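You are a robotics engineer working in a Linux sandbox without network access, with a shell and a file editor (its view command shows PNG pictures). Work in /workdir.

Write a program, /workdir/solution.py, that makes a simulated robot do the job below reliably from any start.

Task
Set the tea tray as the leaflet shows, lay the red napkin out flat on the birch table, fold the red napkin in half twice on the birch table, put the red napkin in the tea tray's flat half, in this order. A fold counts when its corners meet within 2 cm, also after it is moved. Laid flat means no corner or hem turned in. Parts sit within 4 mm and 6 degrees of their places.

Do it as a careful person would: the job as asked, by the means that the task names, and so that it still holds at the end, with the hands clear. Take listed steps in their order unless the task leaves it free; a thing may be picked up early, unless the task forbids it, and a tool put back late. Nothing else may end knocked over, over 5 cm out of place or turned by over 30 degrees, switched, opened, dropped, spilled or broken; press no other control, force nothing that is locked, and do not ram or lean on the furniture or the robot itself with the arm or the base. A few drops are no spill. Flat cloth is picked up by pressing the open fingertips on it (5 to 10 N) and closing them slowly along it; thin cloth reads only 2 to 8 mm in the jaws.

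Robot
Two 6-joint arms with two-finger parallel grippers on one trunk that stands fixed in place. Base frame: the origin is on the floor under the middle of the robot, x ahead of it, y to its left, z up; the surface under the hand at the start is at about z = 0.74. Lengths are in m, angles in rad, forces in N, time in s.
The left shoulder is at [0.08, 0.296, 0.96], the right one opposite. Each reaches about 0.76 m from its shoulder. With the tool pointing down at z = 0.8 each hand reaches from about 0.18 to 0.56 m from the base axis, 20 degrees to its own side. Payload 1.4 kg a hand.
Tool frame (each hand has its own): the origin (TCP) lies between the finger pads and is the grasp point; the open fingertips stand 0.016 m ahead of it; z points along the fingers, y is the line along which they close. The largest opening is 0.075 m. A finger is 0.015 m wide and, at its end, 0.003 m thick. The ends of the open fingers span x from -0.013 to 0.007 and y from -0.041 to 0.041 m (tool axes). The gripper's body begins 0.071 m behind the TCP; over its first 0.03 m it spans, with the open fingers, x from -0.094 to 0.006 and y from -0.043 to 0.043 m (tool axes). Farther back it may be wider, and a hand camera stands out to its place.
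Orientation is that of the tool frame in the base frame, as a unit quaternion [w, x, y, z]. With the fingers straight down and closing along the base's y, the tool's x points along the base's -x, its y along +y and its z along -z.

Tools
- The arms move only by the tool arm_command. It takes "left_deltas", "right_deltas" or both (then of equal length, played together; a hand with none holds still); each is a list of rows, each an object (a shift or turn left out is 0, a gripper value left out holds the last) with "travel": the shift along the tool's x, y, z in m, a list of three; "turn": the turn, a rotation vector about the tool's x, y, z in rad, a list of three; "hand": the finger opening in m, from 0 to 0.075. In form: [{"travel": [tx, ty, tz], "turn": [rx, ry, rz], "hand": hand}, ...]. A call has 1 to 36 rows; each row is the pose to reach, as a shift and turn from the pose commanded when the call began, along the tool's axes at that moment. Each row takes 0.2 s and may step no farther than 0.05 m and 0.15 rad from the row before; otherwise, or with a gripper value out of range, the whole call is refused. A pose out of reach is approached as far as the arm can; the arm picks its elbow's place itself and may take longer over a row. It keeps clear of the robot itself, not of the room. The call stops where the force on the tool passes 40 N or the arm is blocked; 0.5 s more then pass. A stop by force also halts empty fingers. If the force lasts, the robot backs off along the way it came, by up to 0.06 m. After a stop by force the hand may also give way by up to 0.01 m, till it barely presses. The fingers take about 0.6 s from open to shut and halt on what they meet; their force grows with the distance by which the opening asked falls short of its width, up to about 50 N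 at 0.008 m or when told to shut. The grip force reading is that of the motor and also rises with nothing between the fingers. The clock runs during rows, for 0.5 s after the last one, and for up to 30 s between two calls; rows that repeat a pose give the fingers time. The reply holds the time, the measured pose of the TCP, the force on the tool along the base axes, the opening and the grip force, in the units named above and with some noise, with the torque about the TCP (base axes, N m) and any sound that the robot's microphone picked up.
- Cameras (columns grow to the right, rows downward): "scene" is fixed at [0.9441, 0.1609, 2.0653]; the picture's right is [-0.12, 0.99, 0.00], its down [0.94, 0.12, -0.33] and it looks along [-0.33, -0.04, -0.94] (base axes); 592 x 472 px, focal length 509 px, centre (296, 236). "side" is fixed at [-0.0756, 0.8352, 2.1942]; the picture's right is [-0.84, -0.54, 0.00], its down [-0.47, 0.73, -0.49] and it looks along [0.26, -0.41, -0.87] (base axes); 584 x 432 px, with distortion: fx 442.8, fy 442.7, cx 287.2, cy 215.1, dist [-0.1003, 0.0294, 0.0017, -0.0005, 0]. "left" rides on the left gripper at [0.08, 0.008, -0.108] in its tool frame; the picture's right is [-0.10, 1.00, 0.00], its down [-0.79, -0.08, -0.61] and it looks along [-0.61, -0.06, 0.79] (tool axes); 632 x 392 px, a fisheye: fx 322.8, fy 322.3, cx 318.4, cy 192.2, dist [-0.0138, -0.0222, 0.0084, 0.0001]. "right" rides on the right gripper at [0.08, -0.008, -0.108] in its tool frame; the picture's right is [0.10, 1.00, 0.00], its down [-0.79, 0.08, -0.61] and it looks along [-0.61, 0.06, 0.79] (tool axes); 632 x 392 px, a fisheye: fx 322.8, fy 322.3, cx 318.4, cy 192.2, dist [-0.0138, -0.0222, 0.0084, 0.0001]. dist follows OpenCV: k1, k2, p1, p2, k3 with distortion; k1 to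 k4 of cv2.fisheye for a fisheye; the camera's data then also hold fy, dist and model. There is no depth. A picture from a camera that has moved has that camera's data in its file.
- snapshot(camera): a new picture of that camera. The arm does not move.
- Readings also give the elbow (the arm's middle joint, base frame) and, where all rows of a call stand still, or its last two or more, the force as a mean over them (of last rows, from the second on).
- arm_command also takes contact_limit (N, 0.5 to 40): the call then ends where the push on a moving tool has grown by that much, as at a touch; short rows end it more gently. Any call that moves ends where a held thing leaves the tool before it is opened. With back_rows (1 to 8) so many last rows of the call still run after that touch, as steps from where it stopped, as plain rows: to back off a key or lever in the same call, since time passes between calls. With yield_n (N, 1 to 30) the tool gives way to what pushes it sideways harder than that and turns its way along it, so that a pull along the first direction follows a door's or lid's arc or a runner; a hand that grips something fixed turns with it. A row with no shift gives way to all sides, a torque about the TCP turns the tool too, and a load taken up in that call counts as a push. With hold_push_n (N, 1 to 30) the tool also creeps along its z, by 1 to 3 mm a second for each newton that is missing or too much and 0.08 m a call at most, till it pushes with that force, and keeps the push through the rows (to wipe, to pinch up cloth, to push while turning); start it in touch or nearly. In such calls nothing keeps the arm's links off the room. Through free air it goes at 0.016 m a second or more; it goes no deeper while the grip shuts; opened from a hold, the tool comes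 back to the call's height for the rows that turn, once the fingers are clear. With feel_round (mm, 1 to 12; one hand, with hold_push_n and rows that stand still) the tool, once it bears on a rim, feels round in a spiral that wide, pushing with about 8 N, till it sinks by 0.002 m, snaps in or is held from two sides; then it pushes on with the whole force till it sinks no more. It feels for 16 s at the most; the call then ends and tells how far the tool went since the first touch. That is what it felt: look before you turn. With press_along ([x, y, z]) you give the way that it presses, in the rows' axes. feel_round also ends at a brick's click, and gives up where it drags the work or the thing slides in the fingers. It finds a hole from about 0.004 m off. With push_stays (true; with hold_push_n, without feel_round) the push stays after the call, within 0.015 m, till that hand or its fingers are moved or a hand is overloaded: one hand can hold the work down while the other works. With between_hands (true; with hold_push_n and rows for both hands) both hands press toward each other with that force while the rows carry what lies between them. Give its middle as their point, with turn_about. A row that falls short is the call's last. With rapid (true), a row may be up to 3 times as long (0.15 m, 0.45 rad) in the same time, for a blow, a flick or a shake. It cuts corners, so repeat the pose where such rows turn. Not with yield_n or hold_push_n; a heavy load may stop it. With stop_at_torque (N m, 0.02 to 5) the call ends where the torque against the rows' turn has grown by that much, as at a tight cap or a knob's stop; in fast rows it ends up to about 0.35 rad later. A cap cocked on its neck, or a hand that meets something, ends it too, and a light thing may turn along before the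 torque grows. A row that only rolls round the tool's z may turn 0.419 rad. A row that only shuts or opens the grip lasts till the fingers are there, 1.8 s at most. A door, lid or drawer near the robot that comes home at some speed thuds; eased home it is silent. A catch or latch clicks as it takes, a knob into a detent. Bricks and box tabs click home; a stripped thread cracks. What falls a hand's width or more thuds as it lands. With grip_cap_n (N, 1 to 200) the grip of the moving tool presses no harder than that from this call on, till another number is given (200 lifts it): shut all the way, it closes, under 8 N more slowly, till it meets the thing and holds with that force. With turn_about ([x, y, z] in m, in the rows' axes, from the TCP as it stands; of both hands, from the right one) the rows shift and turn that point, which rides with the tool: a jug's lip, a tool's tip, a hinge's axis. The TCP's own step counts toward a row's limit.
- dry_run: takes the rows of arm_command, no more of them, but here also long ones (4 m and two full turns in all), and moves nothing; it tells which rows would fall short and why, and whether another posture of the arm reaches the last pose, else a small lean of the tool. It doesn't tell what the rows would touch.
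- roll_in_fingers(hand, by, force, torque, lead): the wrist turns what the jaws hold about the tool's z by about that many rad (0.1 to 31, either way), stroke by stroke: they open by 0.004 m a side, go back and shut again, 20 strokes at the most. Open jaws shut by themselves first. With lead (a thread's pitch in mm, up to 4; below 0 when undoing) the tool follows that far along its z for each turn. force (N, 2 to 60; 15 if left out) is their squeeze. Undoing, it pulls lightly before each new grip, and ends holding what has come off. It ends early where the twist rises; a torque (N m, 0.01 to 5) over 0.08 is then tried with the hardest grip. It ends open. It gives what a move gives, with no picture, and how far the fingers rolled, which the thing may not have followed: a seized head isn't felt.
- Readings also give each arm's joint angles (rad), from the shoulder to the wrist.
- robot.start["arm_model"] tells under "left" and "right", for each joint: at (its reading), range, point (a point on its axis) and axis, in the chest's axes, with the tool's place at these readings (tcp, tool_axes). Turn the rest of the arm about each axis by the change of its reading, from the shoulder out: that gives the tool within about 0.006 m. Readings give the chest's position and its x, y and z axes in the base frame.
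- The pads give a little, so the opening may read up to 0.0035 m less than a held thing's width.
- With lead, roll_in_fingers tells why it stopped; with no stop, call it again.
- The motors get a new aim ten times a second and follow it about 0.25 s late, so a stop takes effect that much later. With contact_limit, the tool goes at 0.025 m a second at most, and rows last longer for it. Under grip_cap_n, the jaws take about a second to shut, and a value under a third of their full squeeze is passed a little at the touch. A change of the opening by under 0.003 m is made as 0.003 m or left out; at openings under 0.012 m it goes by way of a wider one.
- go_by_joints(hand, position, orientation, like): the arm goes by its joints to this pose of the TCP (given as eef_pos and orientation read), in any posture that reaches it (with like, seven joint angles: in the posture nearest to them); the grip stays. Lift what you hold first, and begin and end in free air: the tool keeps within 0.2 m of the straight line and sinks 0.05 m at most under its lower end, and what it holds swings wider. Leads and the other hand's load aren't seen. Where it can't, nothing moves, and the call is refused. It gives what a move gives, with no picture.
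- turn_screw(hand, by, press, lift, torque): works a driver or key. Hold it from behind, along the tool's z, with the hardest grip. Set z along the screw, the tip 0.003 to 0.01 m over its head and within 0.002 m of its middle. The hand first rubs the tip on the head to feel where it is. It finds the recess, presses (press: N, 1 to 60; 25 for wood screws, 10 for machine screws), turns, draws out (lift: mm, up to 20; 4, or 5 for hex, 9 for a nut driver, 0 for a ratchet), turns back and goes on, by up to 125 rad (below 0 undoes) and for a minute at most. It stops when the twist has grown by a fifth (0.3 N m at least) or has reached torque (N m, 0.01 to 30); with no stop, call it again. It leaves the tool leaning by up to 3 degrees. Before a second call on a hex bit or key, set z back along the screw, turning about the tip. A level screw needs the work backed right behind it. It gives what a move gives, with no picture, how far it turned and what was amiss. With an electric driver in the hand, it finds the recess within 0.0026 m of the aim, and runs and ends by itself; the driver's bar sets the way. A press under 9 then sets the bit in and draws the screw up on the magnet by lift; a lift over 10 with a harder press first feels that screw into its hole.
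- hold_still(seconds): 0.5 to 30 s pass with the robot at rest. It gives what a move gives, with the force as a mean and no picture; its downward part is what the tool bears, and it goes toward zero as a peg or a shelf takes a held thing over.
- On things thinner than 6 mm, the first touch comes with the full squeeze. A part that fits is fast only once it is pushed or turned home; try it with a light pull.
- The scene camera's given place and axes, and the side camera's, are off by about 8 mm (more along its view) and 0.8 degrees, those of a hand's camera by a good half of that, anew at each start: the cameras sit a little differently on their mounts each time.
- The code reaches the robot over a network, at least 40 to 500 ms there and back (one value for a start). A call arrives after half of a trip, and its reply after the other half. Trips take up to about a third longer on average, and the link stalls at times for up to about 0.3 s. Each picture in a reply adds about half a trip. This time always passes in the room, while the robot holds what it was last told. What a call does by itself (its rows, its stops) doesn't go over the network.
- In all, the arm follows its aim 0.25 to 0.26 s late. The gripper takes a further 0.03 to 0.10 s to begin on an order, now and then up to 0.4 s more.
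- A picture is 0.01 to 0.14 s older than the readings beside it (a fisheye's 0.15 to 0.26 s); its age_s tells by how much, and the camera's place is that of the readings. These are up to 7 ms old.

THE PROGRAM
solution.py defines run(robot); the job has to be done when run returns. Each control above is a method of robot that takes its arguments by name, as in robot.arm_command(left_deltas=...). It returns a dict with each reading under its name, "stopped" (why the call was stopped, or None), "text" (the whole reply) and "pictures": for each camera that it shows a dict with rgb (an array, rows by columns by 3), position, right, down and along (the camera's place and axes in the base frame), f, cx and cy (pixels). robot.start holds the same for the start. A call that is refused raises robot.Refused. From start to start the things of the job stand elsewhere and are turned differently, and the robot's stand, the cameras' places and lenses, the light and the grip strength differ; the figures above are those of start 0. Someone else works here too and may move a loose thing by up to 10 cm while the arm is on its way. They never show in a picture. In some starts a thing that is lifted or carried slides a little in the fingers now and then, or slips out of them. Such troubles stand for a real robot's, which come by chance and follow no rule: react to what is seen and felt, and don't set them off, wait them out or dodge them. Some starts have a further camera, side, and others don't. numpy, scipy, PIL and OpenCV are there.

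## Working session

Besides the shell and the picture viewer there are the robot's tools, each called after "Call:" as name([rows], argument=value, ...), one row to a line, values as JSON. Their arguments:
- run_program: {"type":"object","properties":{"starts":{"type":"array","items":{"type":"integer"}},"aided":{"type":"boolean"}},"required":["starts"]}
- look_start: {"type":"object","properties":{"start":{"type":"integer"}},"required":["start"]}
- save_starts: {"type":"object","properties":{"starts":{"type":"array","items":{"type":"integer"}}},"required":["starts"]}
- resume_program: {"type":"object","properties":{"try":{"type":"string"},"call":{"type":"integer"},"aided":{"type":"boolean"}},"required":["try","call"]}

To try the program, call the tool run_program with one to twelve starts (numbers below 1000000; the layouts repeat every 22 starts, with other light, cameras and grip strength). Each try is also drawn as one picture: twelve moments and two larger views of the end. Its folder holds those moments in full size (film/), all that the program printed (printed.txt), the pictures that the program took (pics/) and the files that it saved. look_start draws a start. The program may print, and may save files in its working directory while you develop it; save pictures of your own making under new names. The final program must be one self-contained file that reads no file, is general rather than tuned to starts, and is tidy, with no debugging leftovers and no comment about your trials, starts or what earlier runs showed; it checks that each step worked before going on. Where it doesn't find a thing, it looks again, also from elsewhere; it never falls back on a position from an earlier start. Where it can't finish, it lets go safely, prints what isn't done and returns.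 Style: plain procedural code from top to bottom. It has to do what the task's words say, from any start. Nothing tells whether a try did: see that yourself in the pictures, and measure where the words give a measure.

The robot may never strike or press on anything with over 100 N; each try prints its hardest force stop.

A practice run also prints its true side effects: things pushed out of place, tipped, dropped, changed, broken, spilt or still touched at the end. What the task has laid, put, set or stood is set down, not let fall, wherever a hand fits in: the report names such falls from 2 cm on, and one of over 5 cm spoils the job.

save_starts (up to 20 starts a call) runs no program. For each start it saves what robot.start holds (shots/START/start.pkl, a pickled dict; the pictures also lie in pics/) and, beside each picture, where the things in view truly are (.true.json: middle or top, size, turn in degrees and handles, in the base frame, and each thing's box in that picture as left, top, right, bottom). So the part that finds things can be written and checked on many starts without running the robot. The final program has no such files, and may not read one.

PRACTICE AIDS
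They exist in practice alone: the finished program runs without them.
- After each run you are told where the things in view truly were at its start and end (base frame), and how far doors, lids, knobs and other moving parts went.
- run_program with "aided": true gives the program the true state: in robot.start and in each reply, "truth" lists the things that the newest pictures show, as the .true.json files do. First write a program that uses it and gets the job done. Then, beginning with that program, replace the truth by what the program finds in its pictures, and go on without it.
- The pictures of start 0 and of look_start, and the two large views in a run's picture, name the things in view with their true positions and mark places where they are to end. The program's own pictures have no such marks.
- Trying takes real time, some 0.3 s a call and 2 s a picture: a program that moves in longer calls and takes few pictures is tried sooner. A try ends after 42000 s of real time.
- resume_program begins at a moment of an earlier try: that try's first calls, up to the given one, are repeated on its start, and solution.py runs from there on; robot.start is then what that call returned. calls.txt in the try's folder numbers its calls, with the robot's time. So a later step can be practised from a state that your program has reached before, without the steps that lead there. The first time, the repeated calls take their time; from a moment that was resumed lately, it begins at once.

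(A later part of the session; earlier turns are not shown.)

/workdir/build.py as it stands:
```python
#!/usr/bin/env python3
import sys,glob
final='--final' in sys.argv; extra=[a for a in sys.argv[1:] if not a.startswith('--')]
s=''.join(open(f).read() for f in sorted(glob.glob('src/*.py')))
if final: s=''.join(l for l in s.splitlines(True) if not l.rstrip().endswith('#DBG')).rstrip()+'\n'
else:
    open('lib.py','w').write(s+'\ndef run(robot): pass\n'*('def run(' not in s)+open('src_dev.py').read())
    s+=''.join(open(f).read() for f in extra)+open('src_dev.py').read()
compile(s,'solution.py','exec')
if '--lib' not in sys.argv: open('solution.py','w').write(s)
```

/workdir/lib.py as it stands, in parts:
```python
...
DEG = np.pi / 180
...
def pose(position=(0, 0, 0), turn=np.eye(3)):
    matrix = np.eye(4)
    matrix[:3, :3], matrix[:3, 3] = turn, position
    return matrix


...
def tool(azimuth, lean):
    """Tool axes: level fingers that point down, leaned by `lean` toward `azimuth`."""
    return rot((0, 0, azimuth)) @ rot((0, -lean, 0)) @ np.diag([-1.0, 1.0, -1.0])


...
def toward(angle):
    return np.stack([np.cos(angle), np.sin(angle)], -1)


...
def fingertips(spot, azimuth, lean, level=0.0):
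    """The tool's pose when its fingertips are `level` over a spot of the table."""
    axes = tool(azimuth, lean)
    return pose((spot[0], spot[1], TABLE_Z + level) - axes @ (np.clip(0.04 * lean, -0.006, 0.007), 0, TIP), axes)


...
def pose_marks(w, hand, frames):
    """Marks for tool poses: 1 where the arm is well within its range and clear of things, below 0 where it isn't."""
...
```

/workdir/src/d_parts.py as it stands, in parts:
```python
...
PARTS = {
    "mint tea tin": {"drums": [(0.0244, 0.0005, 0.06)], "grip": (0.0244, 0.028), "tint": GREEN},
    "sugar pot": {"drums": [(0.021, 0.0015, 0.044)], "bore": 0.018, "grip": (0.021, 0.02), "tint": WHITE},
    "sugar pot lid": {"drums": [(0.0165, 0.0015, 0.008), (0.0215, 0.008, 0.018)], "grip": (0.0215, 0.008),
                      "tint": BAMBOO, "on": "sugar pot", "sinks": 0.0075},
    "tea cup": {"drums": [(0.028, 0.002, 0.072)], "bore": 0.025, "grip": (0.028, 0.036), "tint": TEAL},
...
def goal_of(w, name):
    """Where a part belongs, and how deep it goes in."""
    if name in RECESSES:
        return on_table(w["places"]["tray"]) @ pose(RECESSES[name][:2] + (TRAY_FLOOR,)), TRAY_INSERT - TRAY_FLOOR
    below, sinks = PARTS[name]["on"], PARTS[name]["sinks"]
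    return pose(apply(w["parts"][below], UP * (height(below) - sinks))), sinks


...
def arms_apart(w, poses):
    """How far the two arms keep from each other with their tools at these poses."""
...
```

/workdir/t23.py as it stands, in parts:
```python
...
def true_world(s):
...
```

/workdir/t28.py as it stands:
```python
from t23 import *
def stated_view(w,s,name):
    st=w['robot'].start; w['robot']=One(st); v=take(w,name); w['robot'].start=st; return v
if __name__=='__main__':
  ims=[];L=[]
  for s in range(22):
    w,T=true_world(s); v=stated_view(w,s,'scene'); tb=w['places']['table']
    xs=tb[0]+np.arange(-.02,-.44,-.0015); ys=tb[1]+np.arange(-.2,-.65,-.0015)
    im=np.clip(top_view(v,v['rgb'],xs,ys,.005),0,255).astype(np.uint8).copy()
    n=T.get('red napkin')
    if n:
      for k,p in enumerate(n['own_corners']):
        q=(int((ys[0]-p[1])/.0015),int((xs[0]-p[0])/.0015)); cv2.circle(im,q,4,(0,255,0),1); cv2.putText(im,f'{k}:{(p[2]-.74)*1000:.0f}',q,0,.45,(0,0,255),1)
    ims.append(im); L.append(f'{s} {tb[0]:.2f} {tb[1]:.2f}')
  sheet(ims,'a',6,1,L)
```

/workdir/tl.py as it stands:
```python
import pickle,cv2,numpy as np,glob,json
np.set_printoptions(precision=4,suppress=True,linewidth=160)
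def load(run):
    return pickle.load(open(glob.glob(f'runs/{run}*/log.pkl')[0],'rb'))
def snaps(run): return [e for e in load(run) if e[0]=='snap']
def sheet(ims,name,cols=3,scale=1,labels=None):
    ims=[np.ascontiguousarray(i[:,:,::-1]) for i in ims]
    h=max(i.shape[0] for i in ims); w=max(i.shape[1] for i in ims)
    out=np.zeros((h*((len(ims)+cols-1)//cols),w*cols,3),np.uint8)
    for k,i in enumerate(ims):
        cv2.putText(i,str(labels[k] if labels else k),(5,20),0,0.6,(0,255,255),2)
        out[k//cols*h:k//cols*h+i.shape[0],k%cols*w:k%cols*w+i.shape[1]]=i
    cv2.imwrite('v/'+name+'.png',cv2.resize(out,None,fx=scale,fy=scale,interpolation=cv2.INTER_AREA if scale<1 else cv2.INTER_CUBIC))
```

```bash
cd /workdir && cat src/e_cloth.py; cat src/c_room.py | sed -n 150,249p; cat src_dev.py; cat cs.py t31.py
```

```text
# ---------------------------------------------------------------- seeing the napkin

CELL = 0.002                               # of the map on which the napkin is drawn, and between points of its outline
SIDE = 0.305                               # of the napkin


def map_axes(w):
    table = w["places"]["table"]
    return table[0] + np.arange(-0.48, 0.3, CELL), table[1] + np.arange(-0.68, 0.4, CELL)


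def red_map(w, view, level=0.002):
    """A map of the table from a picture: 1 where it shows the napkin, -1 where something else, 0 where nothing."""
    tint = top_view(view, tints(w, view), *map_axes(w), level)
    shows = top_view(view, view["free"], *map_axes(w), level) > 0.99
    return shows * np.where((tint[..., 0] > 0.27) & (tint[..., 1] > -0.08), 1, -1).astype(np.float32)


def smoothed(ring_of_points, reach):
    weights = np.hanning(2 * reach + 3)[1:-1]
    return sum(np.roll(ring_of_points, by - reach, 0) * weight for by, weight in enumerate(weights / weights.sum()))


def napkin_outline(w, red):
    """Evenly spaced points round the largest red patch of a map, anticlockwise."""
    patches = cv2.morphologyEx(np.uint8(red > 0), cv2.MORPH_OPEN, np.ones((2, 2), np.uint8), anchor=(0, 0))
    patches = np.roll(patches, (1, 1), (0, 1))
    cells = max(cv2.findContours(patches, cv2.RETR_EXTERNAL, cv2.CHAIN_APPROX_NONE)[0], key=cv2.contourArea)[:, 0]
    xs, ys = map_axes(w)
    points = smoothed(np.c_[xs[cells[:, 1]], ys[cells[:, 0]]], 2)
    along = np.r_[0, np.cumsum(np.linalg.norm(np.diff(points, axis=0), axis=1))]
    return np.transpose([np.interp(np.arange(0, along[-1], CELL), along, values) for values in points.T])


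def cross(a, b):
    return a[..., 0] * b[..., 1] - a[..., 1] * b[..., 0]


def bearing(v):
    return np.arctan2(v[..., 1], v[..., 0])


def toward(angle):
    return np.stack([np.cos(angle), np.sin(angle)], -1)


def wrapped(angle, period=2 * np.pi):
    return (angle + period / 2) % period - period / 2


def area_of(outline):
    return cross(outline, np.roll(outline, -1, 0)).sum() / 2


def corner_marks(outline):
    """How much each point of an outline looks like a corner of the napkin (0 to 1), and the way inward from it."""
    marks = 1
    for reach, angle, leeway in ((7, 100, 30), (14, 95, 28), (24, 92, 30)):
        ahead, behind = (unit(np.roll(outline, by, 0) - outline) for by in (-reach, reach))
        inside = (bearing(behind) - bearing(ahead)) % (2 * np.pi)
        marks = marks / (1 + ((inside / DEG - angle) / leeway) ** 2)
    return marks, bearing(ahead) + inside / 2


def likely_corners(outline):
    """The indices of an outline's most corner-like points."""
    marks = corner_marks(outline)[0]
    return np.flatnonzero((marks >= np.max([np.roll(marks, by) for by in range(-12, 13)], 0)) & (marks > 0.02))


def likely_hems(outline):
    """Pairs of likely corners with a whole hem between them, anticlockwise, as (mark, first, second); the best first."""
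    marks, hems = corner_marks(outline)[0], []
    for first in likely_corners(outline):
        for second in likely_corners(outline):
            hem = np.roll(outline, -first, 0)[:(second - first) % len(outline) + 1]
            length, span = len(hem) * CELL, np.linalg.norm(hem[-1] - hem[0])
            if 0.55 * SIDE < length < 1.15 * SIDE:
                notches = np.maximum(-wrapped(np.diff(bearing(np.diff(hem[::8], axis=0)))), 0).sum()
                doubt = ((length - 0.97 * SIDE) / 0.08) ** 2 + ((length - span) / 0.1) ** 2 + (notches / 0.7) ** 2
                hems.append((np.sqrt(marks[first] * marks[second]) / (1 + doubt), first, second))
    return sorted(hems, reverse=True)


def see_napkin(w):
    """The map of the napkin and its outline, seen with the hands out of the way."""
    park(w)
    red = red_map(w, take(w, w["fixed"][0]))
    return red, napkin_outline(w, red)


def first_errors(w, hand, views):
    """Start an arm's errors from the camera poses that its pictures suggest one by one."""
    seen = []
    for view in views:
        view["free"] = free_area(w, view)
        start = rough_turn(w, view)

        def model(x):
            return start @ small_motion(x), room_outline(w["places"], start), []

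        x, covariance, found = fit(np.zeros(6), np.r_[[0.02] * 3, [0.05] * 3], [(view, range(6), model)],
                                   (12, 9, 7, 5, 4, 3, 2))
        if agreement(found)[0] > 0.45:
            seen.append((view, start @ small_motion(x), np.sqrt(np.diag(covariance)) + np.r_[[0.005] * 3, [0.01] * 3]))
    free = np.arange(15)

    def misfit(x):
        errors = np.r_[x, w["errors"][hand][15:]]
        gaps = [(inverse(camera) @ camera_pose(w, view, errors), sigma) for view, camera, sigma in seen]
        return np.concatenate([x / ARM_SIGMA[free]] + [np.r_[gap[:3, 3], rotvec(gap[:3, :3])] / s for gap, s in gaps])

    w["errors"][hand][free] = least_squares(misfit, np.zeros(15), x_scale=ARM_SIGMA[free], loss="soft_l1").x


def table_tint(w, views):
    """The colour that one camera gives the table top."""
    spots = grid((0.36, 0.02), (0.56, 0.02), (0, 1))
    spots = apply(on_table(w["places"]["table"]), spots[spots[:, 0] < 0])
    seen = [(view, project(view, spots)) for view in views]
    colours = [sample(view["rgb"], pixels)[sample(view["free"], pixels) > 0.99] for view, pixels in seen]
    return np.median(chroma(np.vstack(colours)), 0).astype(np.float32)


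def reachable_look(w, hand, position, azimuth, lean):
    """A pose to look from: the one asked for, leaned farther out and drawn in as the arm needs."""
    position = np.array(position, float)
    for _ in range(12):
        for extra in (0, 5 * DEG, 10 * DEG, 15 * DEG):
            target = pose(position, tool(azimuth, lean + extra))
            if joint_room(w, hand, target) > 0.08:
                return target
        position[:2] -= 0.02 * unit(position[:2] - w["arms"][hand]["base"][:2])
    return target


def park(w, hands=HANDS):
    """Take hands up and out to their own sides."""
    rests = {hand: pose((0.22, side * 0.46, 1.0), tool(side * 45 * DEG, 0)) for hand, side in zip(HANDS, (1, -1))}
    for _ in range(3):
        routes = {hand: high_route(w, hand, rests[hand], 0.92) for hand in hands}
        if move_hands(w, routes, grips={hand: OPEN for hand in hands}, rest=1):
            break


def calibration_poses(w):
    board, tray, table = (w["places"][name] for name in ("board", "tray", "table"))
    near, right = table[0] - TABLE[0], table[1] - TABLE[1]
    looks = {"left": [(board[0] - 0.065, board[1] + 0.17, 0.96, 15, -10), (board[0] - 0.065, board[1], 0.97, 0, -10),
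                      (board[0] - 0.065, board[1] - 0.19, 0.96, -15, -10), (near + 0.15, board[1] - 0.25, 0.92, -60, 15),
                      (tray[0] - 0.08, tray[1] - 0.06, 0.9, 30, 10), (tray[0] - 0.02, tray[1] + 0.12, 0.88, 15, 30),
                      (tray[0] - 0.08, tray[1] + 0.22, 0.92, -35, 10)],
             "right": [(near + 0.1, board[1] - 0.35, 0.95, 60, 0), (near + 0.2, board[1] - 0.36, 0.89, 70, 25),
                       (near + 0.1, board[1] - 0.42, 0.92, 15, -10), (near + 0.04, right + 0.16, 0.95, -40, -15),
                       (near + 0.2, right + 0.25, 0.9, 80, 15), (near + 0.03, right + 0.25, 0.98, 30, -10)]}
    return {hand: [reachable_look(w, hand, look[:3], look[3] * DEG, look[4] * DEG) for look in looks[hand]]
            for hand in HANDS}


def calibrate(w):
    """Find the furniture, and learn from it how the cameras and the arms differ from their readings."""
    park(w)
    for _ in range(3):
        fixed = [take(w, name) for name in w["fixed"]]
        w["places"] = {}
        for name in FURNITURE:
            w["places"][name], share = find_furniture(w, fixed[0], name)
            print(name, w["places"][name], share)  #DBG
        views, fingers = {}, []
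        for hand, targets in calibration_poses(w).items():
            views[hand] = []
            for target in targets:
                move(w, hand, target, grip=OPEN, rest=2)
                views[hand].append(take(w, hand))
            park(w, [hand])
            fingers.append(finger_view(w, hand, views[hand]))
            first_errors(w, hand, views[hand])
        everything = fixed[:1] + views["left"] + views["right"]
        for view in everything:
            view["pose"] = camera_pose(w, view, w["errors"][view["name"]])
        found = adjust(w, everything, fingers, (12, 9, 7, 5, 4, 3, 2, 2))
        shares = [agreement([one])[0] for one in found]
        print("calibration", np.round(shares, 2), w["places"], w["errors"])  #DBG
        if np.mean(shares) > 0.6 and min(shares[-2:]) > 0.5:
            views[fixed[0]["name"]] = fixed[:1]
            w["table tint"] = {name: table_tint(w, views[name]) for name in views}
            return views["left"][:3] + fixed[:1]
    raise RuntimeError("the table, the drying board and the tray could not be made out")


# ---- dev wrapper
import pickle, sys, os, traceback, time
np.set_printoptions(precision=4,suppress=True,linewidth=170)
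class Logged:
    def __init__(s,robot): s.r=robot; s.start=robot.start; s.Refused=robot.Refused; s.log=[('start',{},dict(robot.start))]; s.truth={}; s.states={}; s.note(robot.start); s.t=0
    def note(s,r):
        for t in r.get('truth') or []: s.truth[t['name']]=t
        s.t=r.get('t',getattr(s,'t',0))
    def __getattr__(s,name):
        def call(**kw):
            r=getattr(s.r,name)(**kw); s.log.append((name,kw,r)); s.note(r)
            x=[l[:230] for l in r['text'].split('\n') if not l.startswith(('left_','right_','chest','t:','left joints allow','right joints allow','taken','stops so far','head pan'))]
            if x: print('  !!',len(s.log)-1,r.get('t'),x[0][:32]+' (contact)' if 'changed by as much as was asked' in x[0] else x)
            return r
        return call
def checkpoint(w,tag):
    pickle.dump({k:v for k,v in w.items() if k!='robot'},open(f'w_{tag}.pkl','wb')); print('CHECKPOINT',tag,'call',len(w['robot'].log)-1,'t',w['robot'].t)
def remember(w):
    if hasattr(w['robot'],'states'): w['robot'].states[len(w['robot'].log)]=pickle.dumps({k:v for k,v in w.items() if k not in('robot','reading')})
def restore(robot,path):
    w=pickle.load(open(path,'rb')); w['robot']=robot; return w
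def truth(w,name):
    t=getattr(w['robot'],'truth',{}).get(name)
    return t and ((t['centre'],t['tilt']) if name in PARTS else t)
def start_number(): return int(os.getcwd().split('start')[-1].split('_')[0])
_run=run
def run(robot):
    out=sys.stdout; sys.stdout=open('dbg.txt','w',buffering=1); robot=Logged(robot)
    try: _run(robot)
    except Exception: traceback.print_exc(file=sys.stdout); print('CRASH',traceback.format_exc()[-300:],file=out)
    finally:
        for e in robot.log:
            for p in (e[2].get('pictures') or {}).values():
                if isinstance(p.get('rgb'),np.ndarray): p['jpg']=None
        pickle.dump(robot.log,open('log.pkl','wb')); pickle.dump(robot.states,open('states.pkl','wb')); sys.stdout=out
# cs.py RUN [tags] [cams] : sheet of SHOT pictures; scene pictures are redrawn from above
from dv import *
import sys,re
def topim(w,v,res=.002,level=.002):
    tb=w['places']['table']; xs=tb[0]+np.arange(.08,-.44,-res); ys=tb[1]+np.arange(.2 if '-w' in sys.argv else -.0,-.62,-res)
    return np.clip(top_view(v,v['rgb'],xs,ys,level),0,255).astype(np.uint8).copy()
if __name__=='__main__':
    a=[x for x in sys.argv[1:] if x[0]!='-']; tags=a[1].split(',') if len(a)>1 and a[1]!='all' else None; cams=a[2].split(',') if len(a)>2 else ['scene']
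    ims=[];L=[];cols=0
    for d in sorted(sum([glob.glob(f'runs/{x}*') for x in a[0].split(',')],[])):
        run=d[5:]; n=0; log=load(run)
        for l in open(d+'/dbg.txt'):
            if l.startswith('SHOT') and (tags is None or l.split()[2] in tags):
                c=int(l.split()[1]); w=state(run,c)
                while c<len(log) and log[c][0]=='snapshot':
                    if log[c][1]['camera'] in cams:
                        v=view_at(w,log,c)
                        im=topim(w,v) if v['name']=='scene' else cv2.resize(np.uint8(255*(v['rgb'][:,120:520]/255)**.8),(310,260),interpolation=cv2.INTER_AREA) if v['name'] in HANDS else cv2.resize(np.uint8(v['rgb']),(310,260))
                        ims.append(im); L.append(f'{run[9:]} {l.split()[2]} {v["name"][0]}'); n+=1
                    c+=1
        cols=max(cols,n)
    cols=int(a[3]) if len(a)>3 else min(cols,6)
    sheet(ims,'a',cols,float(a[4]) if len(a)>4 else 1,L)
from dv import *
import sys
run=sys.argv[1]; log=load(run); T=alltruth(load(sys.argv[2]) if len(sys.argv)>2 else log)
for l in open(f'runs/{run}/dbg.txt'):
    if l.startswith('SHOT'):
        c=int(l.split()[1]); w=state(run,c); t=[x for k in range(c,c+3) if k<len(log) for x in log[k][2].get('truth') or [] if x['name']=='red napkin']
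        if not t: continue
        G=on_table(w['places']['table'])@inverse(on_table(np.r_[T['birch table']['top'][:2],0])); C=apply(G,t[0]['own_corners'])
        print(l.split()[2],np.round((C-(0,0,.74))*1000).astype(int).tolist(),*[np.round((apply(hand_pose(w,h),UP*TIP)-(0,0,.74))*1000).astype(int) for h in HANDS])
```

```bash
cd /workdir && for r in 023 024 025 026; do echo == $r; cut -c1-220 runs/${r}_start99/dbg.txt; done; python3 cs.py 023,025,026 all scene,right 6 0.5
```

```text
== 023
VAR 0.03 0.012 2.5 7 1
  look 8 [ 0.88 50.    0.5  23.  ] [ 2.2 -2.3 -2.6  5.4 -4.7 -2.2  0.1 -0.1 -1.   0.   0. ]
  cloth shift right [-0. -2.] 0.98
    sunk [-3.6  0.4 -0.1]
  scraped True 0.0024 lean 3 moved [-7. 14.  1.]
SHOT 15 pinched t 343 open 0.44 top 48 sides [271.  37. 305.  15.] diag [291. 284.] z [ 2. 31.  2.  1.] w 0.0751 0.0024
[[8, -33, 1], [-27, 10, 21], [-18, -15, 1], [-1, -16, 0]]
SHOT 18 up t 346 open 0.42 top 99 sides [258.  26. 281.  15.] diag [268. 271.] z [ 2. 84. 64.  1.] w 0.0751 0.0024
[[8, -33, 1], [-17, 33, 74], [-13, 15, 63], [-1, -16, 0]]
SHOT 23 top t 354 open 0.33 top 156 sides [216.  85. 252.  12.] diag [242. 225.] z [  2. 144.  90.   1.] w 0.0751 0.0024
SHOT 26 over t 360 open 0.23 top 63 sides [58. 23. 40.  9.] diag [38. 58.] z [ 2. 58. 40.  1.] w 0.0751 0.0024
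SHOT 32 fold2 t 374 open 0.25 top 39 sides [25. 19. 36.  9.] diag [32. 24.] z [1. 1. 1. 1.] w 0.0751 0.0751
{'10': 24, '20': 32, '21': 19, '30': 8, '31': 23, '32': 36}
CHECKPOINT fold2 call 32 t 374.2
== 024
VAR 0.03 0.012 5 7 1
  look 8 [ 0.96 91.    0.48 26.  ] [ 2.2 -2.7 -2.7  4.5 -6.7 -0.8  0.2 -0.1 -0.9  0.   0. ]
  cloth shift right [-2. -2.] 0.98
    sunk [-3.   0.8  0.2]
  scraped True 0.0011 lean 5 moved [-5. 15. -0.]
SHOT 15 pinched t 343 open 0.47 top 36 sides [308.  23. 303.   4.] diag [305. 307.] z [ 1. 18.  2.  1.] w 0.0751 0.0011
[[0, -6, 0], [-21, -4, 8], [0, -4, 1], [-1, -5, 0]]
SHOT 18 up t 346 open 0.48 top 72 sides [287.  73. 298.   4.] diag [300. 286.] z [ 1. 72.  5.  1.] w 0.0751 0.0011
[[0, -6, 0], [-15, 25, 62], [8, 0, 4], [-1, -5, 0]]
== 025
VAR 0.04 0.012 2.5 12 1
  look 8 [ 0.88 53.    0.52 24.  ] [ 2.  -2.5 -2.6  5.3 -4.9 -2.2  0.1 -0.1 -0.8  0.   0. ]
  cloth shift right [-2. -2.] 0.98
    sunk [-2.9  0.4  0.5]
  scraped True 0.0022 lean 3 moved [-3. 17. -2.]
SHOT 15 pinched t 343 open 0.43 top 34 sides [309.  13. 305.   4.] diag [307. 308.] z [ 1. 11.  1.  1.] w 0.0751 0.0022
[[-2, -12, 0], [-14, -12, 1], [-17, -11, 0], [-2, -11, 0]]
SHOT 18 up t 346 open 0.41 top 83 sides [297.  19. 299.   4.] diag [300. 296.] z [ 1. 59. 41.  1.] w 0.0751 0.0022
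[[-2, -10, 0], [-17, 8, 49], [-14, 0, 40], [-2, -9, 0]]
SHOT 23 top t 355 open 0.31 top 129 sides [225.  39. 225.   4.] diag [227. 224.] z [  1. 114.  81.   1.] w 0.0751 0.0022
SHOT 26 over t 360 open 0.23 top 47 sides [47. 38. 54.  4.] diag [55. 46.] z [ 1. 47. 42.  1.] w 0.0751 0.0022
SHOT 32 fold2 t 370 open 0.28 top 30 sides [41. 14. 28.  5.] diag [28. 41.] z [1. 1. 5. 0.] w 0.0751 0.0751
{'10': 41, '20': 28, '21': 14, '30': 4, '31': 41, '32': 28}
CHECKPOINT fold2 call 32 t 370.2
== 026
VAR 0.02 0.012 4 7 1
  look 8 [ 0.92 70.    0.48 24.  ] [ 2.3 -2.5 -2.5  5.1 -6.2 -0.8  0.1 -0.2 -0.9  0.   0. ]
  cloth shift right [-2. -2.] 0.98
    sunk [-2.9  0.9 -0.1]
  scraped True 0.0081 lean 4 moved [-5.  7.  3.]
SHOT 15 pinched t 343 open 0.5 top 10 sides [306.  10. 302.   6.] diag [305. 304.] z [ 1. 10.  1.  1.] w 0.0751 0.0081
[[-1, -4, 0], [-1, -2, 0], [-1, -2, 0], [0, -4, 0]]
SHOT 18 up t 346 open 0.45 top 63 sides [285.  22. 291.   6.] diag [294. 283.] z [ 1. 50. 35.  1.] w 0.0751 0.0019
[[-1, -4, 0], [5, 23, 40], [-3, 11, 34], [0, -4, 0]]
SHOT 23 top t 354 open 0.35 top 121 sides [169.  30. 186.   6.] diag [188. 168.] z [ 1. 75. 81.  1.] w 0.0751 0.0019
SHOT 26 over t 360 open 0.26 top 32 sides [39. 45. 17.  6.] diag [19. 43.] z [ 3.  7. 15.  1.] w 0.0751 0.0019
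SHOT 32 fold2 t 371 open 0.28 top 23 sides [39. 52. 18.  6.] diag [24. 42.] z [1. 3. 2. 1.] w 0.0751 0.0745
{'10': 39, '20': 23, '21': 52, '30': 5, '31': 42, '32': 18}
CHECKPOINT fold2 call 32 t 370.6
```

View /workdir/v/a.png

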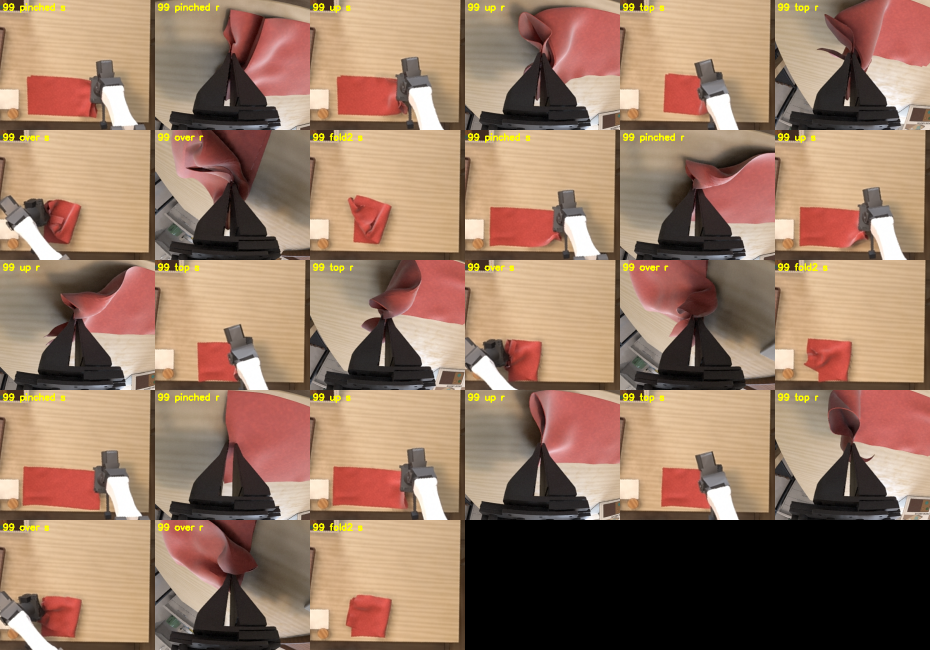

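```bash
cd /workdir && cat dv.py | head -60
```

```text
import pickle,cv2,numpy as np,glob,json
from lib import *
from tl import sheet
np.set_printoptions(precision=4,suppress=True,linewidth=170)
def load(run): return pickle.load(open(glob.glob(f'runs/{run}/log.pkl')[0],'rb'))
def world(run,tag):
    return pickle.load(open(f'runs/{run}/w_{tag}.pkl','rb'))
class One:
    def __init__(s,r): s.r=r; s.log=[]
    def snapshot(s,camera): return s.r
def view_at(w,log,i):
    j=max(k for k in range(i) if 'left_eef_pos' in log[k][2])
    w['reading']=log[j][2]; w['robot']=One(log[i][2])
    v=take(w,log[i][1]['camera']); v['call']=i; v['truth']={t['name']:t for t in log[i][2].get('truth') or []}
    return v
def views(w,log,names=None):
    return [view_at(w,log,i) for i,e in enumerate(log) if e[0]=='snapshot' and (names is None or e[1]['camera'] in names)]
def draw(view,outline,good=None,scale=2,camera=None,im=None,color=None):
    if im is None: im=cv2.resize(np.clip(view['rgb'],0,255).astype(np.uint8),None,fx=scale,fy=scale,interpolation=cv2.INTER_CUBIC)
    px=project(view,outline[:,:3],camera)
    for k,p in enumerate(px):
        if abs(p).max()<3000:
            c=color or ((0,255,0) if good is None or good[k] else (255,0,255))
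            cv2.circle(im,tuple(np.round(((p+.5)*scale-.5)*16).astype(int)),16,c,-1,cv2.LINE_AA,4)
    return im
def alltruth(log):
    T={}
    for e in log:
        for t in e[2].get('truth') or []: T.setdefault(t['name'],t)
    return T
import io,contextlib
def quiet(f,*a,**k):
    o=io.StringIO()
    with contextlib.redirect_stdout(o): r=f(*a,**k)
    return r,o.getvalue()
_L={}
def state(run,c):
    if run not in _L: _L[run]=load(run),pickle.load(open(f'runs/{run}/states.pkl','rb'))
    log,S=_L[run]; w=pickle.loads(S[c]); j=max(k for k in range(c) if 'left_eef_pos' in log[k][2]); w['reading']=log[j][2]; w['robot']=One(log[c][2])
    w['robot'].truth={t['name']:t for t in log[c][2].get('truth') or []}
    return w
def calls(run):
    if run not in _L: _L[run]=load(run),pickle.load(open(f'runs/{run}/states.pkl','rb'))
    return sorted(_L[run][1])
def overlay(w,v,name,frame=None,size=200,scale=2):
    f=w['parts'][name] if frame is None else frame
    o=part_outline(name,f,v['pose'][:3,3]); o=o[~hidden(o[:,:3],v['pose'][:3,3],drums_of({name:f}))]
    vv=dict(v,rgb=255*(v['rgb']/255)**.7); im=draw(vv,o,scale=scale,color=(255,0,255))
    c=project(v,apply(f,UP*height(name)/2))
    return cv2.getRectSubPix(im,(int(size*scale),int(size*scale)),tuple(float(a) for a in c*scale))
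```

```bash
cd /workdir
grep -n "HAND_POINTS" src/*.py | head -5; sed -n '/^def clearance/,/^def pick/p' src/d_parts.py | head -150; cat t30.py; sed -n '/^def true_world/,/^if /p' t23.py
```

```text
src/d_parts.py:323:HAND_POINTS = np.vstack([box_corners((0.102,), (-0.023, 0.023), (-0.104, -0.132)), (0.05, 0, -0.12),
src/d_parts.py:353:        tips = apply(poses[hand], HAND_POINTS)
src/f_hands.py:16:BODY_POINTS = np.vstack([HAND_POINTS[HAND_POINTS[:, 2] < -0.02], box_corners((-0.08, -0.005), (-0.035, 0.035), (-0.2,))])
def clearance(w, points, but=()):
    """How far a set of points, or each of many sets, keeps from the table and from what stands on it."""
    tray, board = (apply(inverse(on_table(w["places"][name])), points) for name in ("tray", "board"))
    gaps = [tray[..., 2],
            np.maximum(np.max(np.abs(board[..., :2]) - BOARD, -1), board[..., 2] - BOARD_TOP),
            np.maximum(np.max(np.abs(tray[..., :2]) - TRAY, -1), tray[..., 2] - TRAY_RIM)]
    for name, frame in w["parts"].items():
        if name not in but:
            x, y, z = np.moveaxis(apply(inverse(frame), points), -1, 0)
            gaps.append(np.maximum(np.hypot(x, y) - widest(name)[0], z - height(name)))
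    return np.min(gaps, (0, -1))


def plate_clearance(points):
    x, _, z = np.moveaxis(points, -1, 0)
    return np.max([x - PLATE[0], PLATE[1] - z, z - PLATE[2]], 0).min(-1) - 0.005


def arms_apart(w, poses):
    """How far the two arms keep from each other with their tools at these poses."""
    balls = []
    for hand in HANDS:
        arm = w["arms"][hand]
        chain = np.vstack([forward(arm, solve_joints(arm, poses[hand]))[1][1:5], apply(poses[hand], (-0.044, 0, -0.1))])
        links = np.vstack([np.linspace(a, b, 8) for a, b in zip(chain, chain[1:])])
        tips = apply(poses[hand], HAND_POINTS)
        balls.append(np.vstack([np.c_[links, np.full(len(links), 0.035)], np.c_[tips, np.zeros(len(tips))]]))
    left, right = balls[0][:, None], balls[1]
    return np.min(np.linalg.norm(left[..., :3] - right[:, :3], axis=-1) - left[..., 3] - right[:, 3])


def facing(frame, azimuth):
    """A round part's pose, turned about its own axis so that its x axis points toward `azimuth`."""
    side = unit(np.cross(frame[:3, 2], (np.cos(azimuth), np.sin(azimuth), 0)))
    return pose(frame[:3, 3], np.c_[np.cross(side, frame[:3, 2]), side, frame[:3, 2]])


def grip_of(name, lean):
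    """The tool's pose in a part's frame when it holds the part at this lean."""
    axes = tool(0, lean)
    on_axis = np.array([0.0005 + 0.003 * np.clip(lean / (35 * DEG), -1, 1), 0, TIP - 0.004 * abs(np.sin(lean))])
    lowest = max((x - on_axis[0]) * np.sin(lean) for x in (-0.006, 0.007)) + (TIP - on_axis[2]) * np.cos(lean)
    return pose(UP * (PARTS[name]["grip"][1] + lowest) - axes @ on_axis, axes)


def wide_for(name):
    return min(OPEN, 2 * PARTS[name]["grip"][0] + 0.02)


def rise_for(name):
    """How far the hand goes up from a part for its fingers to be well clear of it."""
    return height(name) - PARTS[name]["grip"][1] + 0.02


def best_azimuth(w, hand, name, frame, grip, rise, but):
    """The side from which to hold a part at `frame`, and a mark for it: below 0 it can't be done."""
    radial = np.arctan2(*(frame[:3, 3] - w["arms"][hand]["base"])[1::-1])
    points, best = hand_points(wide_for(name)), (-np.inf, 0.0)
    for turn in np.array([0, 15, -15, 30, -30, 45, -45, 60, -60, 75, -75, 90, -90]) * DEG:
        targets = [facing(frame, radial + turn) @ pose(UP * up) @ grip for up in (0, rise)]
        room = min(joint_room(w, hand, target) for target in targets)
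        swept = np.vstack([apply(target, points) for target in targets])
        gap = min(clearance(w, swept, but), plate_clearance(swept))
        mark = min(1.0, room / 0.15, (gap - 0.002) / 0.009) - 0.12 * abs(turn)
        best = max(best, (mark, radial + turn))
        if best[0] >= 1 - 0.12 * abs(turn):
            break
    return best


def stack_of(name):
    """A part and those that it comes to lie on."""
    return [name] + (stack_of(PARTS[name]["on"]) if "on" in PARTS[name] else [])


def plan_move(w, hand, name):
    """The lean and azimuth with which a part is best taken: so that it can be set in its place, if that can be."""
    plans, (goal, depth) = [], goal_of(w, name)
    for lean in np.arange(-40, 56, 5) * DEG:
        grip = grip_of(name, lean)
        taking, azimuth = best_azimuth(w, hand, name, w["parts"][name], grip, rise_for(name), [name])
        setting = best_azimuth(w, hand, name, goal, grip, depth + 0.02, stack_of(name))[0] if lean >= 0 else -1
        mark = taking + 0.5 * min(setting, 0.7) * (setting > 0.15) + 0.1 * setting * (setting > 0.7)
        plans.append((mark - 0.2 * abs(lean - 15 * DEG), lean, azimuth, taking, setting))
    print("  plan", name, np.round(max(plans)[3:], 2), np.round(np.array(max(plans)[1:3]) / DEG))  #DBG
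    return max(plans)[1:3]


def low_route(w, hand, target):
    """Poses that carry the held part to the tool pose `target`: round or over the others, and no higher than needed."""
    name, held = w["held"][hand]
    body = np.vstack([radius * spokes(12) + UP * z for radius, foot, top in PARTS[name]["drums"] for z in (foot, top)])
    points, here, routes = np.vstack([hand_points(opening(w, hand)), apply(held, body)]), aim(w, hand), []
    for *detour, early in grid((0.08, 0.08), (0.08, 0.08), (0, 1), (1, 1)):
        route = [pose(between(here, target, share)[:3, 3] + np.sin(share * np.pi) * np.array(detour),
                      between(here, target, share + early * share * (1 - share))[:3, :3]) for share in np.linspace(0, 1, 21)]
        levels = np.full(len(route), min(here[2, 3], target[2, 3]))
        for index, step in enumerate(route):
            while clearance(w, apply(step, points) + UP * (levels[index] - step[2, 3]), [name]) < 0.012:
                levels[index] += 0.006
        levels = np.max([np.pad(levels, 1)[first:first + len(route)] for first in range(3)], 0)
        route = [shifted(step, UP * (level - step[2, 3])) for step, level in zip(route, levels)]
        room = min(min(joint_room(w, hand, step), 10 * plate_clearance(apply(step, points))) for step in route[2:-2:2])
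        cost = np.mean(levels) + 0.08 * np.linalg.norm(detour) + 0.002 * abs(early) + 2 * max(0, 0.05 - room)
        routes.append((cost, route + [target]))
    return min(routes, key=lambda entry: entry[0])[1]


# ---------------------------------------------------------------- setting the tray

def high_route(w, hand, target, level=TRAVEL_Z):
    """Poses that lead up over all that stands on the table, across by the joints, and down to a pose."""
    arm, corners = w["arms"][hand], [shifted(end, UP * max(0, level - end[2, 3])) for end in (aim(w, hand), target)]
    for index, corner in enumerate(corners):
        drawn_back = [corner @ pose((0, 0, -back)) for back in np.arange(0, 0.1, 0.01)]
        corners[index] = max(drawn_back, key=lambda end: min(0.05, joint_room(w, hand, end)))
    first, last = (np.clip(solve_joints(arm, as_read(w, hand, end)), *(arm["range"] + (0.08, -0.08)).T) for end in corners)
    across = [best_correction(w, hand, q) @ forward(arm, q)[0] for q in np.linspace(first, last, 7)]
    return [shifted(step, UP * max(0, level - 0.02 - step[2, 3])) for step in across] + [target]


def travel(w, hand, target, **options):
    """Go to a pose by the high route, and come to rest. True if the hand has got there."""
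    done = any(move(w, hand, *high_route(w, hand, target), **options) for _ in range(3))
    come_to_rest(w)
    return done


def holds(w, hand):
    return abs(opening(w, hand) + 0.001 - 2 * PARTS[w["held"][hand][0]]["grip"][0]) < 0.005


def let_go(w, hand):
    """Open the fingers and draw the hand up from the part that it held."""
    name, _ = w["held"].pop(hand)
    set_grip(w, hand, wide_for(name))
    move(w, hand, shifted(aim(w, hand), UP * rise_for(name)), speed=0.08)
    come_to_rest(w)


def pick(w, hand, name):
from t28 import *
import time
exec(open('exp/cx.py').read())
for s in map(int,sys.argv[1:]):
    w,T=true_world(s); w['parts']={}
    for n in PARTS: w['parts'][n]=goal_of(w,n)[0]
    for h,sd in (('left',1),('right',-1)): w['commanded'][h]=pose((0.22, sd * 0.46, 1.0), tool(sd * 45 * DEG, 0))
    if 'red napkin' not in T: continue
    c=np.array(T['red napkin']['own_corners'])[:,:2]; t=time.time()
    sp={'left':c[3]+.03*toward(-45*DEG),'right':c[2]+.03*toward(130*DEG)}
    m,R=plan_carry(w,sp,{'left':-45*DEG,'right':130*DEG},lay_choices(w,bearing(c[2]-c[3]),(.04,.04),.01),LAY,(.1,.1))
    print(s,w['places']['table'][:2],round(m,2),R and describe(R),R and np.round(R['left'][-1][:2,3]-w['places']['table'][:2]+(.4,0),2),round(time.time()-t,1), [round(tool_choices(w,h,sp[h])[1].max(),2) for h in HANDS])
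def true_world(s):
    st=pickle.load(open(f'shots/{s}/start.pkl','rb'))
    class R: start=st; log=[]
    w=make_world(R); T={}
    for f in sorted(glob.glob(f'shots/{s}/pics/*.true.json')):
        d=json.load(open(f))
        for t in (d if isinstance(d,list) else d['things']): T.setdefault(t['name'],t)
    tb=np.array(T['birch table']['top'][:2])
    w['places']={'table':np.r_[tb,0],'board':np.r_[tb+(-.315,.17),0],'tray':np.r_[T['wooden tea tray']['centre'][:2],(T['wooden tea tray']['yaw']+90+90)%180*DEG-np.pi/2]}
    for n in PARTS:
        if n in T:
            c=np.array(T[n]['centre']); F=resting_poses(w,n,c[:2]+grid((.02,.001),(.02,.001)))
            e=np.linalg.norm(at_each(F,np.array([UP*height(n)/2]))[:,0]-c,axis=1)+.001*np.abs(np.arccos(F[:,2,2])/DEG-T[n]['tilt'])
            w['parts'][n]=F[e.argmin()]
    return w,T
if __name__=='__main__':
```

```bash
cd /workdir && ./build.py --lib >/dev/null; sed -n 320,330p src/d_parts.py; cat > t32.py <<'E'
from t23 import *
def ready(s):
    w,T=true_world(s); w['parts']={}
    for n in PARTS: w['parts'][n]=goal_of(w,n)[0]
    for h,sd in (('left',1),('right',-1)): w['commanded'][h]=pose((0.22, sd * 0.46, 1.0), tool(sd * 45 * DEG, 0))
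    return w,T
def options(w,h,spot,closing):
    F=np.array([fingertips(spot,closing+np.pi/2+k,l) for k in (0,np.pi) for l in np.arange(-40,50,5)*DEG]); m=pose_marks(w,h,F)
    return [(f,x,l) for f,x,l in zip(F,m,np.tile(np.arange(-40,50,5),2)) if x>.3]
if __name__=='__main__':
  for s in range(22):
    w,T=true_world(s); print(s,np.round(w['places']['table'][:2],2),end='; ')
  print()
  for s in map(int,sys.argv[1:]):
    w,T=ready(s); tb=w['places']['table']; print('layout',s,tb)
    for u in (.10,.14,.18):
      row=[]
      for phi in range(-90,90,15):   # long axis direction
        mid=tb[:2]+(-.4+u,-.28); n=toward(phi*DEG+np.pi/2); best=(-1,0,0)
        for k in (1,-1):
            A,B=options(w,'left',mid+k*.062*n,phi*DEG),options(w,'right',mid-k*.062*n,phi*DEG)
            for a in A:
                for b in B:
                    d=arms_apart(w,{'left':a[0],'right':b[0]})
                    if d>best[0]: best=(d,a[2],b[2])
        row.append(f'{phi}:{best[0]*1000:.0f}' if best[0]>-1 else f'{phi}:-')
      print(' u',u,' '.join(row))
E
python3 t32.py 11 7 0 2 5
```

```text
    return np.unique(points.round(4), axis=0)


HAND_POINTS = np.vstack([box_corners((0.102,), (-0.023, 0.023), (-0.104, -0.132)), (0.05, 0, -0.12),
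                         box_corners((-0.094, 0.008), (-0.05, 0.05), (-0.062, -0.1)),
                         box_corners((0,), (-0.035, 0.035), (0, -0.03))])


def clearance(w, points, but=()):
    """How far a set of points, or each of many sets, keeps from the table and from what stands on it."""
    tray, board = (apply(inverse(on_table(w["places"][name])), points) for name in ("tray", "board"))
0 [0.63 0.17]; 1 [0.73 0.12]; 2 [0.63 0.17]; 3 [0.63 0.12]; 4 [0.73 0.12]; 5 [0.73 0.12]; 6 [0.73 0.17]; 7 [0.78 0.07]; 8 [0.68 0.07]; 9 [0.63 0.17]; 10 [0.63 0.22]; 11 [0.73 0.12]; 12 [0.68 0.12]; 13 [0.68 0.12]; 14 [0.68 0.22]; 15 [0.63 0.12]; 16 [0.68 0.17]; 17 [0.63 0.17]; 18 [0.63 0.12]; 19 [0.68 0.22]; 20 [0.68 0.12]; 21 [0.68 0.17]; 
layout 11 [0.73 0.12 0.  ]
 u 0.1 -90:38 -75:- -60:- -45:- -30:- -15:98 0:98 15:98 30:98 45:72 60:47 75:36
 u 0.14 -90:30 -75:- -60:- -45:- -30:- -15:98 0:98 15:98 30:85 45:47 60:30 75:30
 u 0.18 -90:14 -75:- -60:- -45:- -30:- -15:- 0:98 15:98 30:51 45:30 60:22 75:15
layout 7 [0.78 0.07 0.  ]
 u 0.1 -90:- -75:- -60:- -45:- -30:- -15:- 0:98 15:98 30:59 45:36 60:30 75:30
 u 0.14 -90:- -75:- -60:- -45:- -30:- -15:- 0:- 15:81 30:30 45:30 60:22 75:14
 u 0.18 -90:- -75:- -60:- -45:- -30:- -15:- 0:- 15:- 30:27 45:21 60:14 75:-
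layout 0 [0.63 0.17 0.  ]
 u 0.1 -90:-5 -75:3 -60:-1 -45:21 -30:98 -15:98 0:98 15:98 30:98 45:11 60:-9 75:-11
 u 0.14 -90:32 -75:31 -60:32 -45:91 -30:98 -15:98 0:98 15:98 30:98 45:98 60:28 75:6
 u 0.18 -90:37 -75:37 -60:15 -45:- -30:98 -15:98 0:98 15:98 30:98 45:98 60:59 75:36
layout 2 [0.63 0.17 0.  ]
 u 0.1 -90:-5 -75:3 -60:-1 -45:21 -30:98 -15:98 0:98 15:98 30:98 45:11 60:-9 75:-11
 u 0.14 -90:32 -75:31 -60:32 -45:91 -30:98 -15:98 0:98 15:98 30:98 45:98 60:28 75:6
 u 0.18 -90:37 -75:37 -60:15 -45:- -30:98 -15:98 0:98 15:98 30:98 45:98 60:59 75:36
layout 5 [0.73 0.12 0.  ]
 u 0.1 -90:38 -75:- -60:- -45:- -30:- -15:98 0:98 15:98 30:98 45:72 60:47 75:36
 u 0.14 -90:30 -75:- -60:- -45:- -30:- -15:98 0:98 15:98 30:85 45:47 60:30 75:30
 u 0.18 -90:14 -75:- -60:- -45:- -30:- -15:- 0:98 15:98 30:51 45:30 60:22 75:15
```

```bash
cd /workdir && ls runs/021_start99 runs/021_start99/film | head -40; python3 - <<'E'
from t32 import *
w,T=ready(11); a=w['arms']['right']; print({k:np.round(v,3) for k,v in a.items() if k in('wrist','range','link','fore','upper','base','shoulder')})
E
python3 t31.py 021_start99 017_start99
```

```text
runs/021_start99:
calls.txt
dbg.txt
film
film.png
log.pkl
pics
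printed.txt
solution.py
states.pkl
w_fold1.pkl
w_fold2.pkl

runs/021_start99/film:
00_230s.png
01_234s.png
02_235s.png
03_265s.png
04_288s.png
05_306s.png
06_320s.png
07_323s.png
08_340s.png
09_350s.png
10_365s.png
11_365s.png
{'range': array([[-2.583,  3.019],
       [-1.536,  2.059],
       [ 0.035,  3.054],
       [-1.536,  1.536],
       [ 0.035,  3.107],
       [-2.059,  2.059]]), 'base': array([ 0.06 , -0.3  ,  0.919]), 'shoulder': array([0.02 , 0.   , 0.041]), 'upper': np.float64(0.264), 'fore': np.float64(0.252), 'link': np.float64(0.074), 'wrist': array([-0.044,  0.   , -0.166])}
flat [[632, 42, 1], [710, -251, 10], [425, -332, 1], [329, -45, 2]] [220 460 245] [ 220 -460  244]
pinched [[612, 34, 1], [696, -259, 10], [450, -331, 1], [356, -41, 2]] [489 -25  -3] [ 562 -273   -1]
hang [[576, 30, 41], [595, -271, 34], [568, -275, 30], [566, 25, 31]] [571   6 161] [ 569 -268  165]
laid [[508, 25, 1], [492, -282, 10], [488, -280, 1], [513, 22, 1]] [378  12   3] [ 372 -265   11]
free [[509, 26, 1], [491, -282, 10], [487, -280, 1], [513, 23, 1]] [344  15  38] [ 346 -278   42]
fold1 [[509, 26, 1], [491, -282, 10], [487, -280, 1], [513, 23, 1]] [215 463 245] [ 223 -460  242]
pinched [[515, -30, 5], [453, -321, 5], [487, -304, 4], [507, -4, 1]] [214 463 247] [ 411 -288   -1]
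top [[515, -30, 5], [476, -186, 138], [495, -303, 9], [507, -3, 1]] [214 463 247] [ 426 -174  103]
over [[512, -10, 2], [477, 17, 63], [571, -141, 1], [508, 4, 1]] [214 463 247] [437   0  15]
free [[512, -2, 1], [476, 65, 29], [570, -137, 1], [509, 11, 1]] [214 463 247] [406  25  29]
fold2 [[512, -2, 1], [476, 65, 29], [570, -137, 1], [509, 11, 1]] [221 460 244] [ 214 -461  238]
```

```bash
cd /workdir && python3 - <<'E'
import cv2,numpy as np,glob
f=sorted(glob.glob('runs/021_start99/film/*'))
a=[cv2.imread(f[i]) for i in (3,4)]; print(a[0].shape)
cv2.imwrite('v/a.png',np.hstack(a))
E
```

```text
(400, 640, 3)
```

View /workdir/v/a.png

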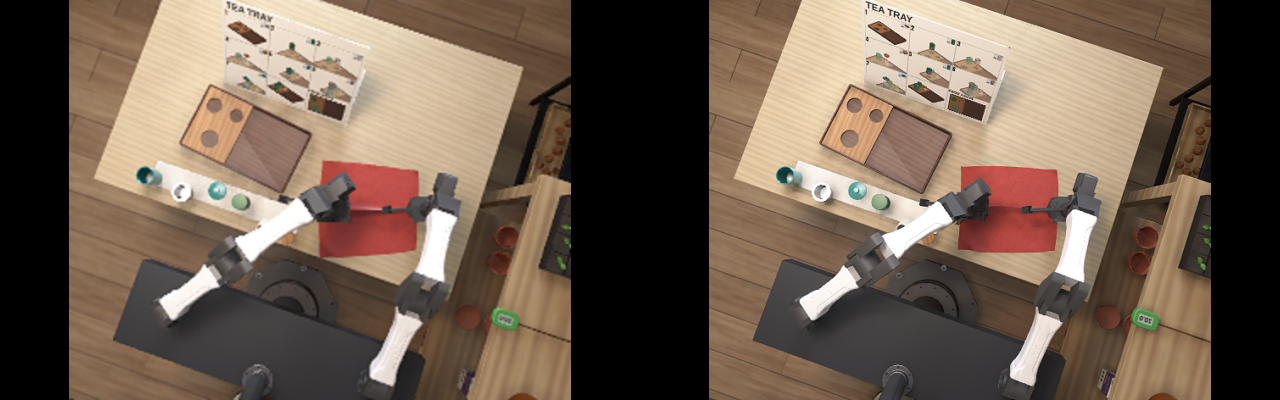

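```bash
cd /workdir && grep -n "arms_apart" src/*.py && sed -n '/^def look/,/^def /p' src/d_parts.py && sed -n '/^def box_corners/,/^def /p;/^def grid/,/^def /p;/^def at_each/,/^def /p' src/*.py | grep -v '^$' && cat build.py
```

```text
src/d_parts.py:346:def arms_apart(w, poses):
src/f_hands.py:56:        mark = min(mark, (arms_apart(w, both) - 0.05) / 0.04)
def look(w, hand):
    """A picture of a hand's camera; the furniture in it corrects the hand's pose and the tray's place."""
    remember(w)  #DBG
    view = take(w, hand)
    starts = [np.eye(4), inverse(view["pose"]) @ w["local"][hand] @ view["pose"]]
    x, found = max((fit_room(w, view, start) for start in starts), key=lambda result: agreement(result[1])[1])
    if found[0][0].sum() > 80 and agreement(found[:1])[0] < 0.4:
        place, share = search_tray(view, w["places"]["tray"])
        print("  tray moved?", place, w["places"]["tray"], share)  #DBG
        if share > 0.5:
            move_tray(w, place)
            x, found = fit_room(w, view, starts[0])
    print("  look", len(w["robot"].log) - 1, np.round([agreement([one]) for one in found], 2).ravel(), np.round(x * 1000, 1))  #DBG
    if agreement(found)[0] > 0.35:
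        w["local"][hand] = view["pose"] @ small_motion(x[:6]) @ inverse(view["pose"])
        move_tray(w, w["places"]["tray"] + x[6:9])
        w["parts"].update({name: shifted(w["parts"][name], np.r_[x[9:], 0]) for name in w["set"][-1:]})
    return dict(view, pose=w["local"][hand] @ view["pose"])


def search_tray(view, around):
def box_corners(xs, ys, zs):
    return np.array([(x, y, z) for x in xs for y in ys for z in zs], float)
def hand_solids(width):
def grid(*ranges):
    """All combinations of values from -limit to limit, for ranges given as (limit, step)."""
    axes = [np.arange(-round(limit / step), round(limit / step) + 1) * step for limit, step in ranges]
    return np.stack(np.meshgrid(*axes, indexing="ij"), -1).reshape(-1, len(ranges))
def top_view(view, image, xs, ys, height=0.0):
def at_each(frames, points):
    """The same points of a thing, for each of many poses of it."""
    return points @ frames[:, :3, :3].swapaxes(1, 2) + frames[:, None, :3, 3]
def resting_poses(w, name, spots):
#!/usr/bin/env python3
import sys,glob
final='--final' in sys.argv; extra=[a for a in sys.argv[1:] if not a.startswith('--')]
s=''.join(open(f).read() for f in sorted(glob.glob('src/*.py')))
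if final: s=''.join(l for l in s.splitlines(True) if not l.rstrip().endswith('#DBG')).rstrip()+'\n'
else:
    open('lib.py','w').write(s+'\ndef run(robot): pass\n'*('def run(' not in s)+open('src_dev.py').read())
    s+=''.join(open(f).read() for f in extra)+open('src_dev.py').read()
compile(s,'solution.py','exec')
if '--lib' not in sys.argv: open('solution.py','w').write(s)
```

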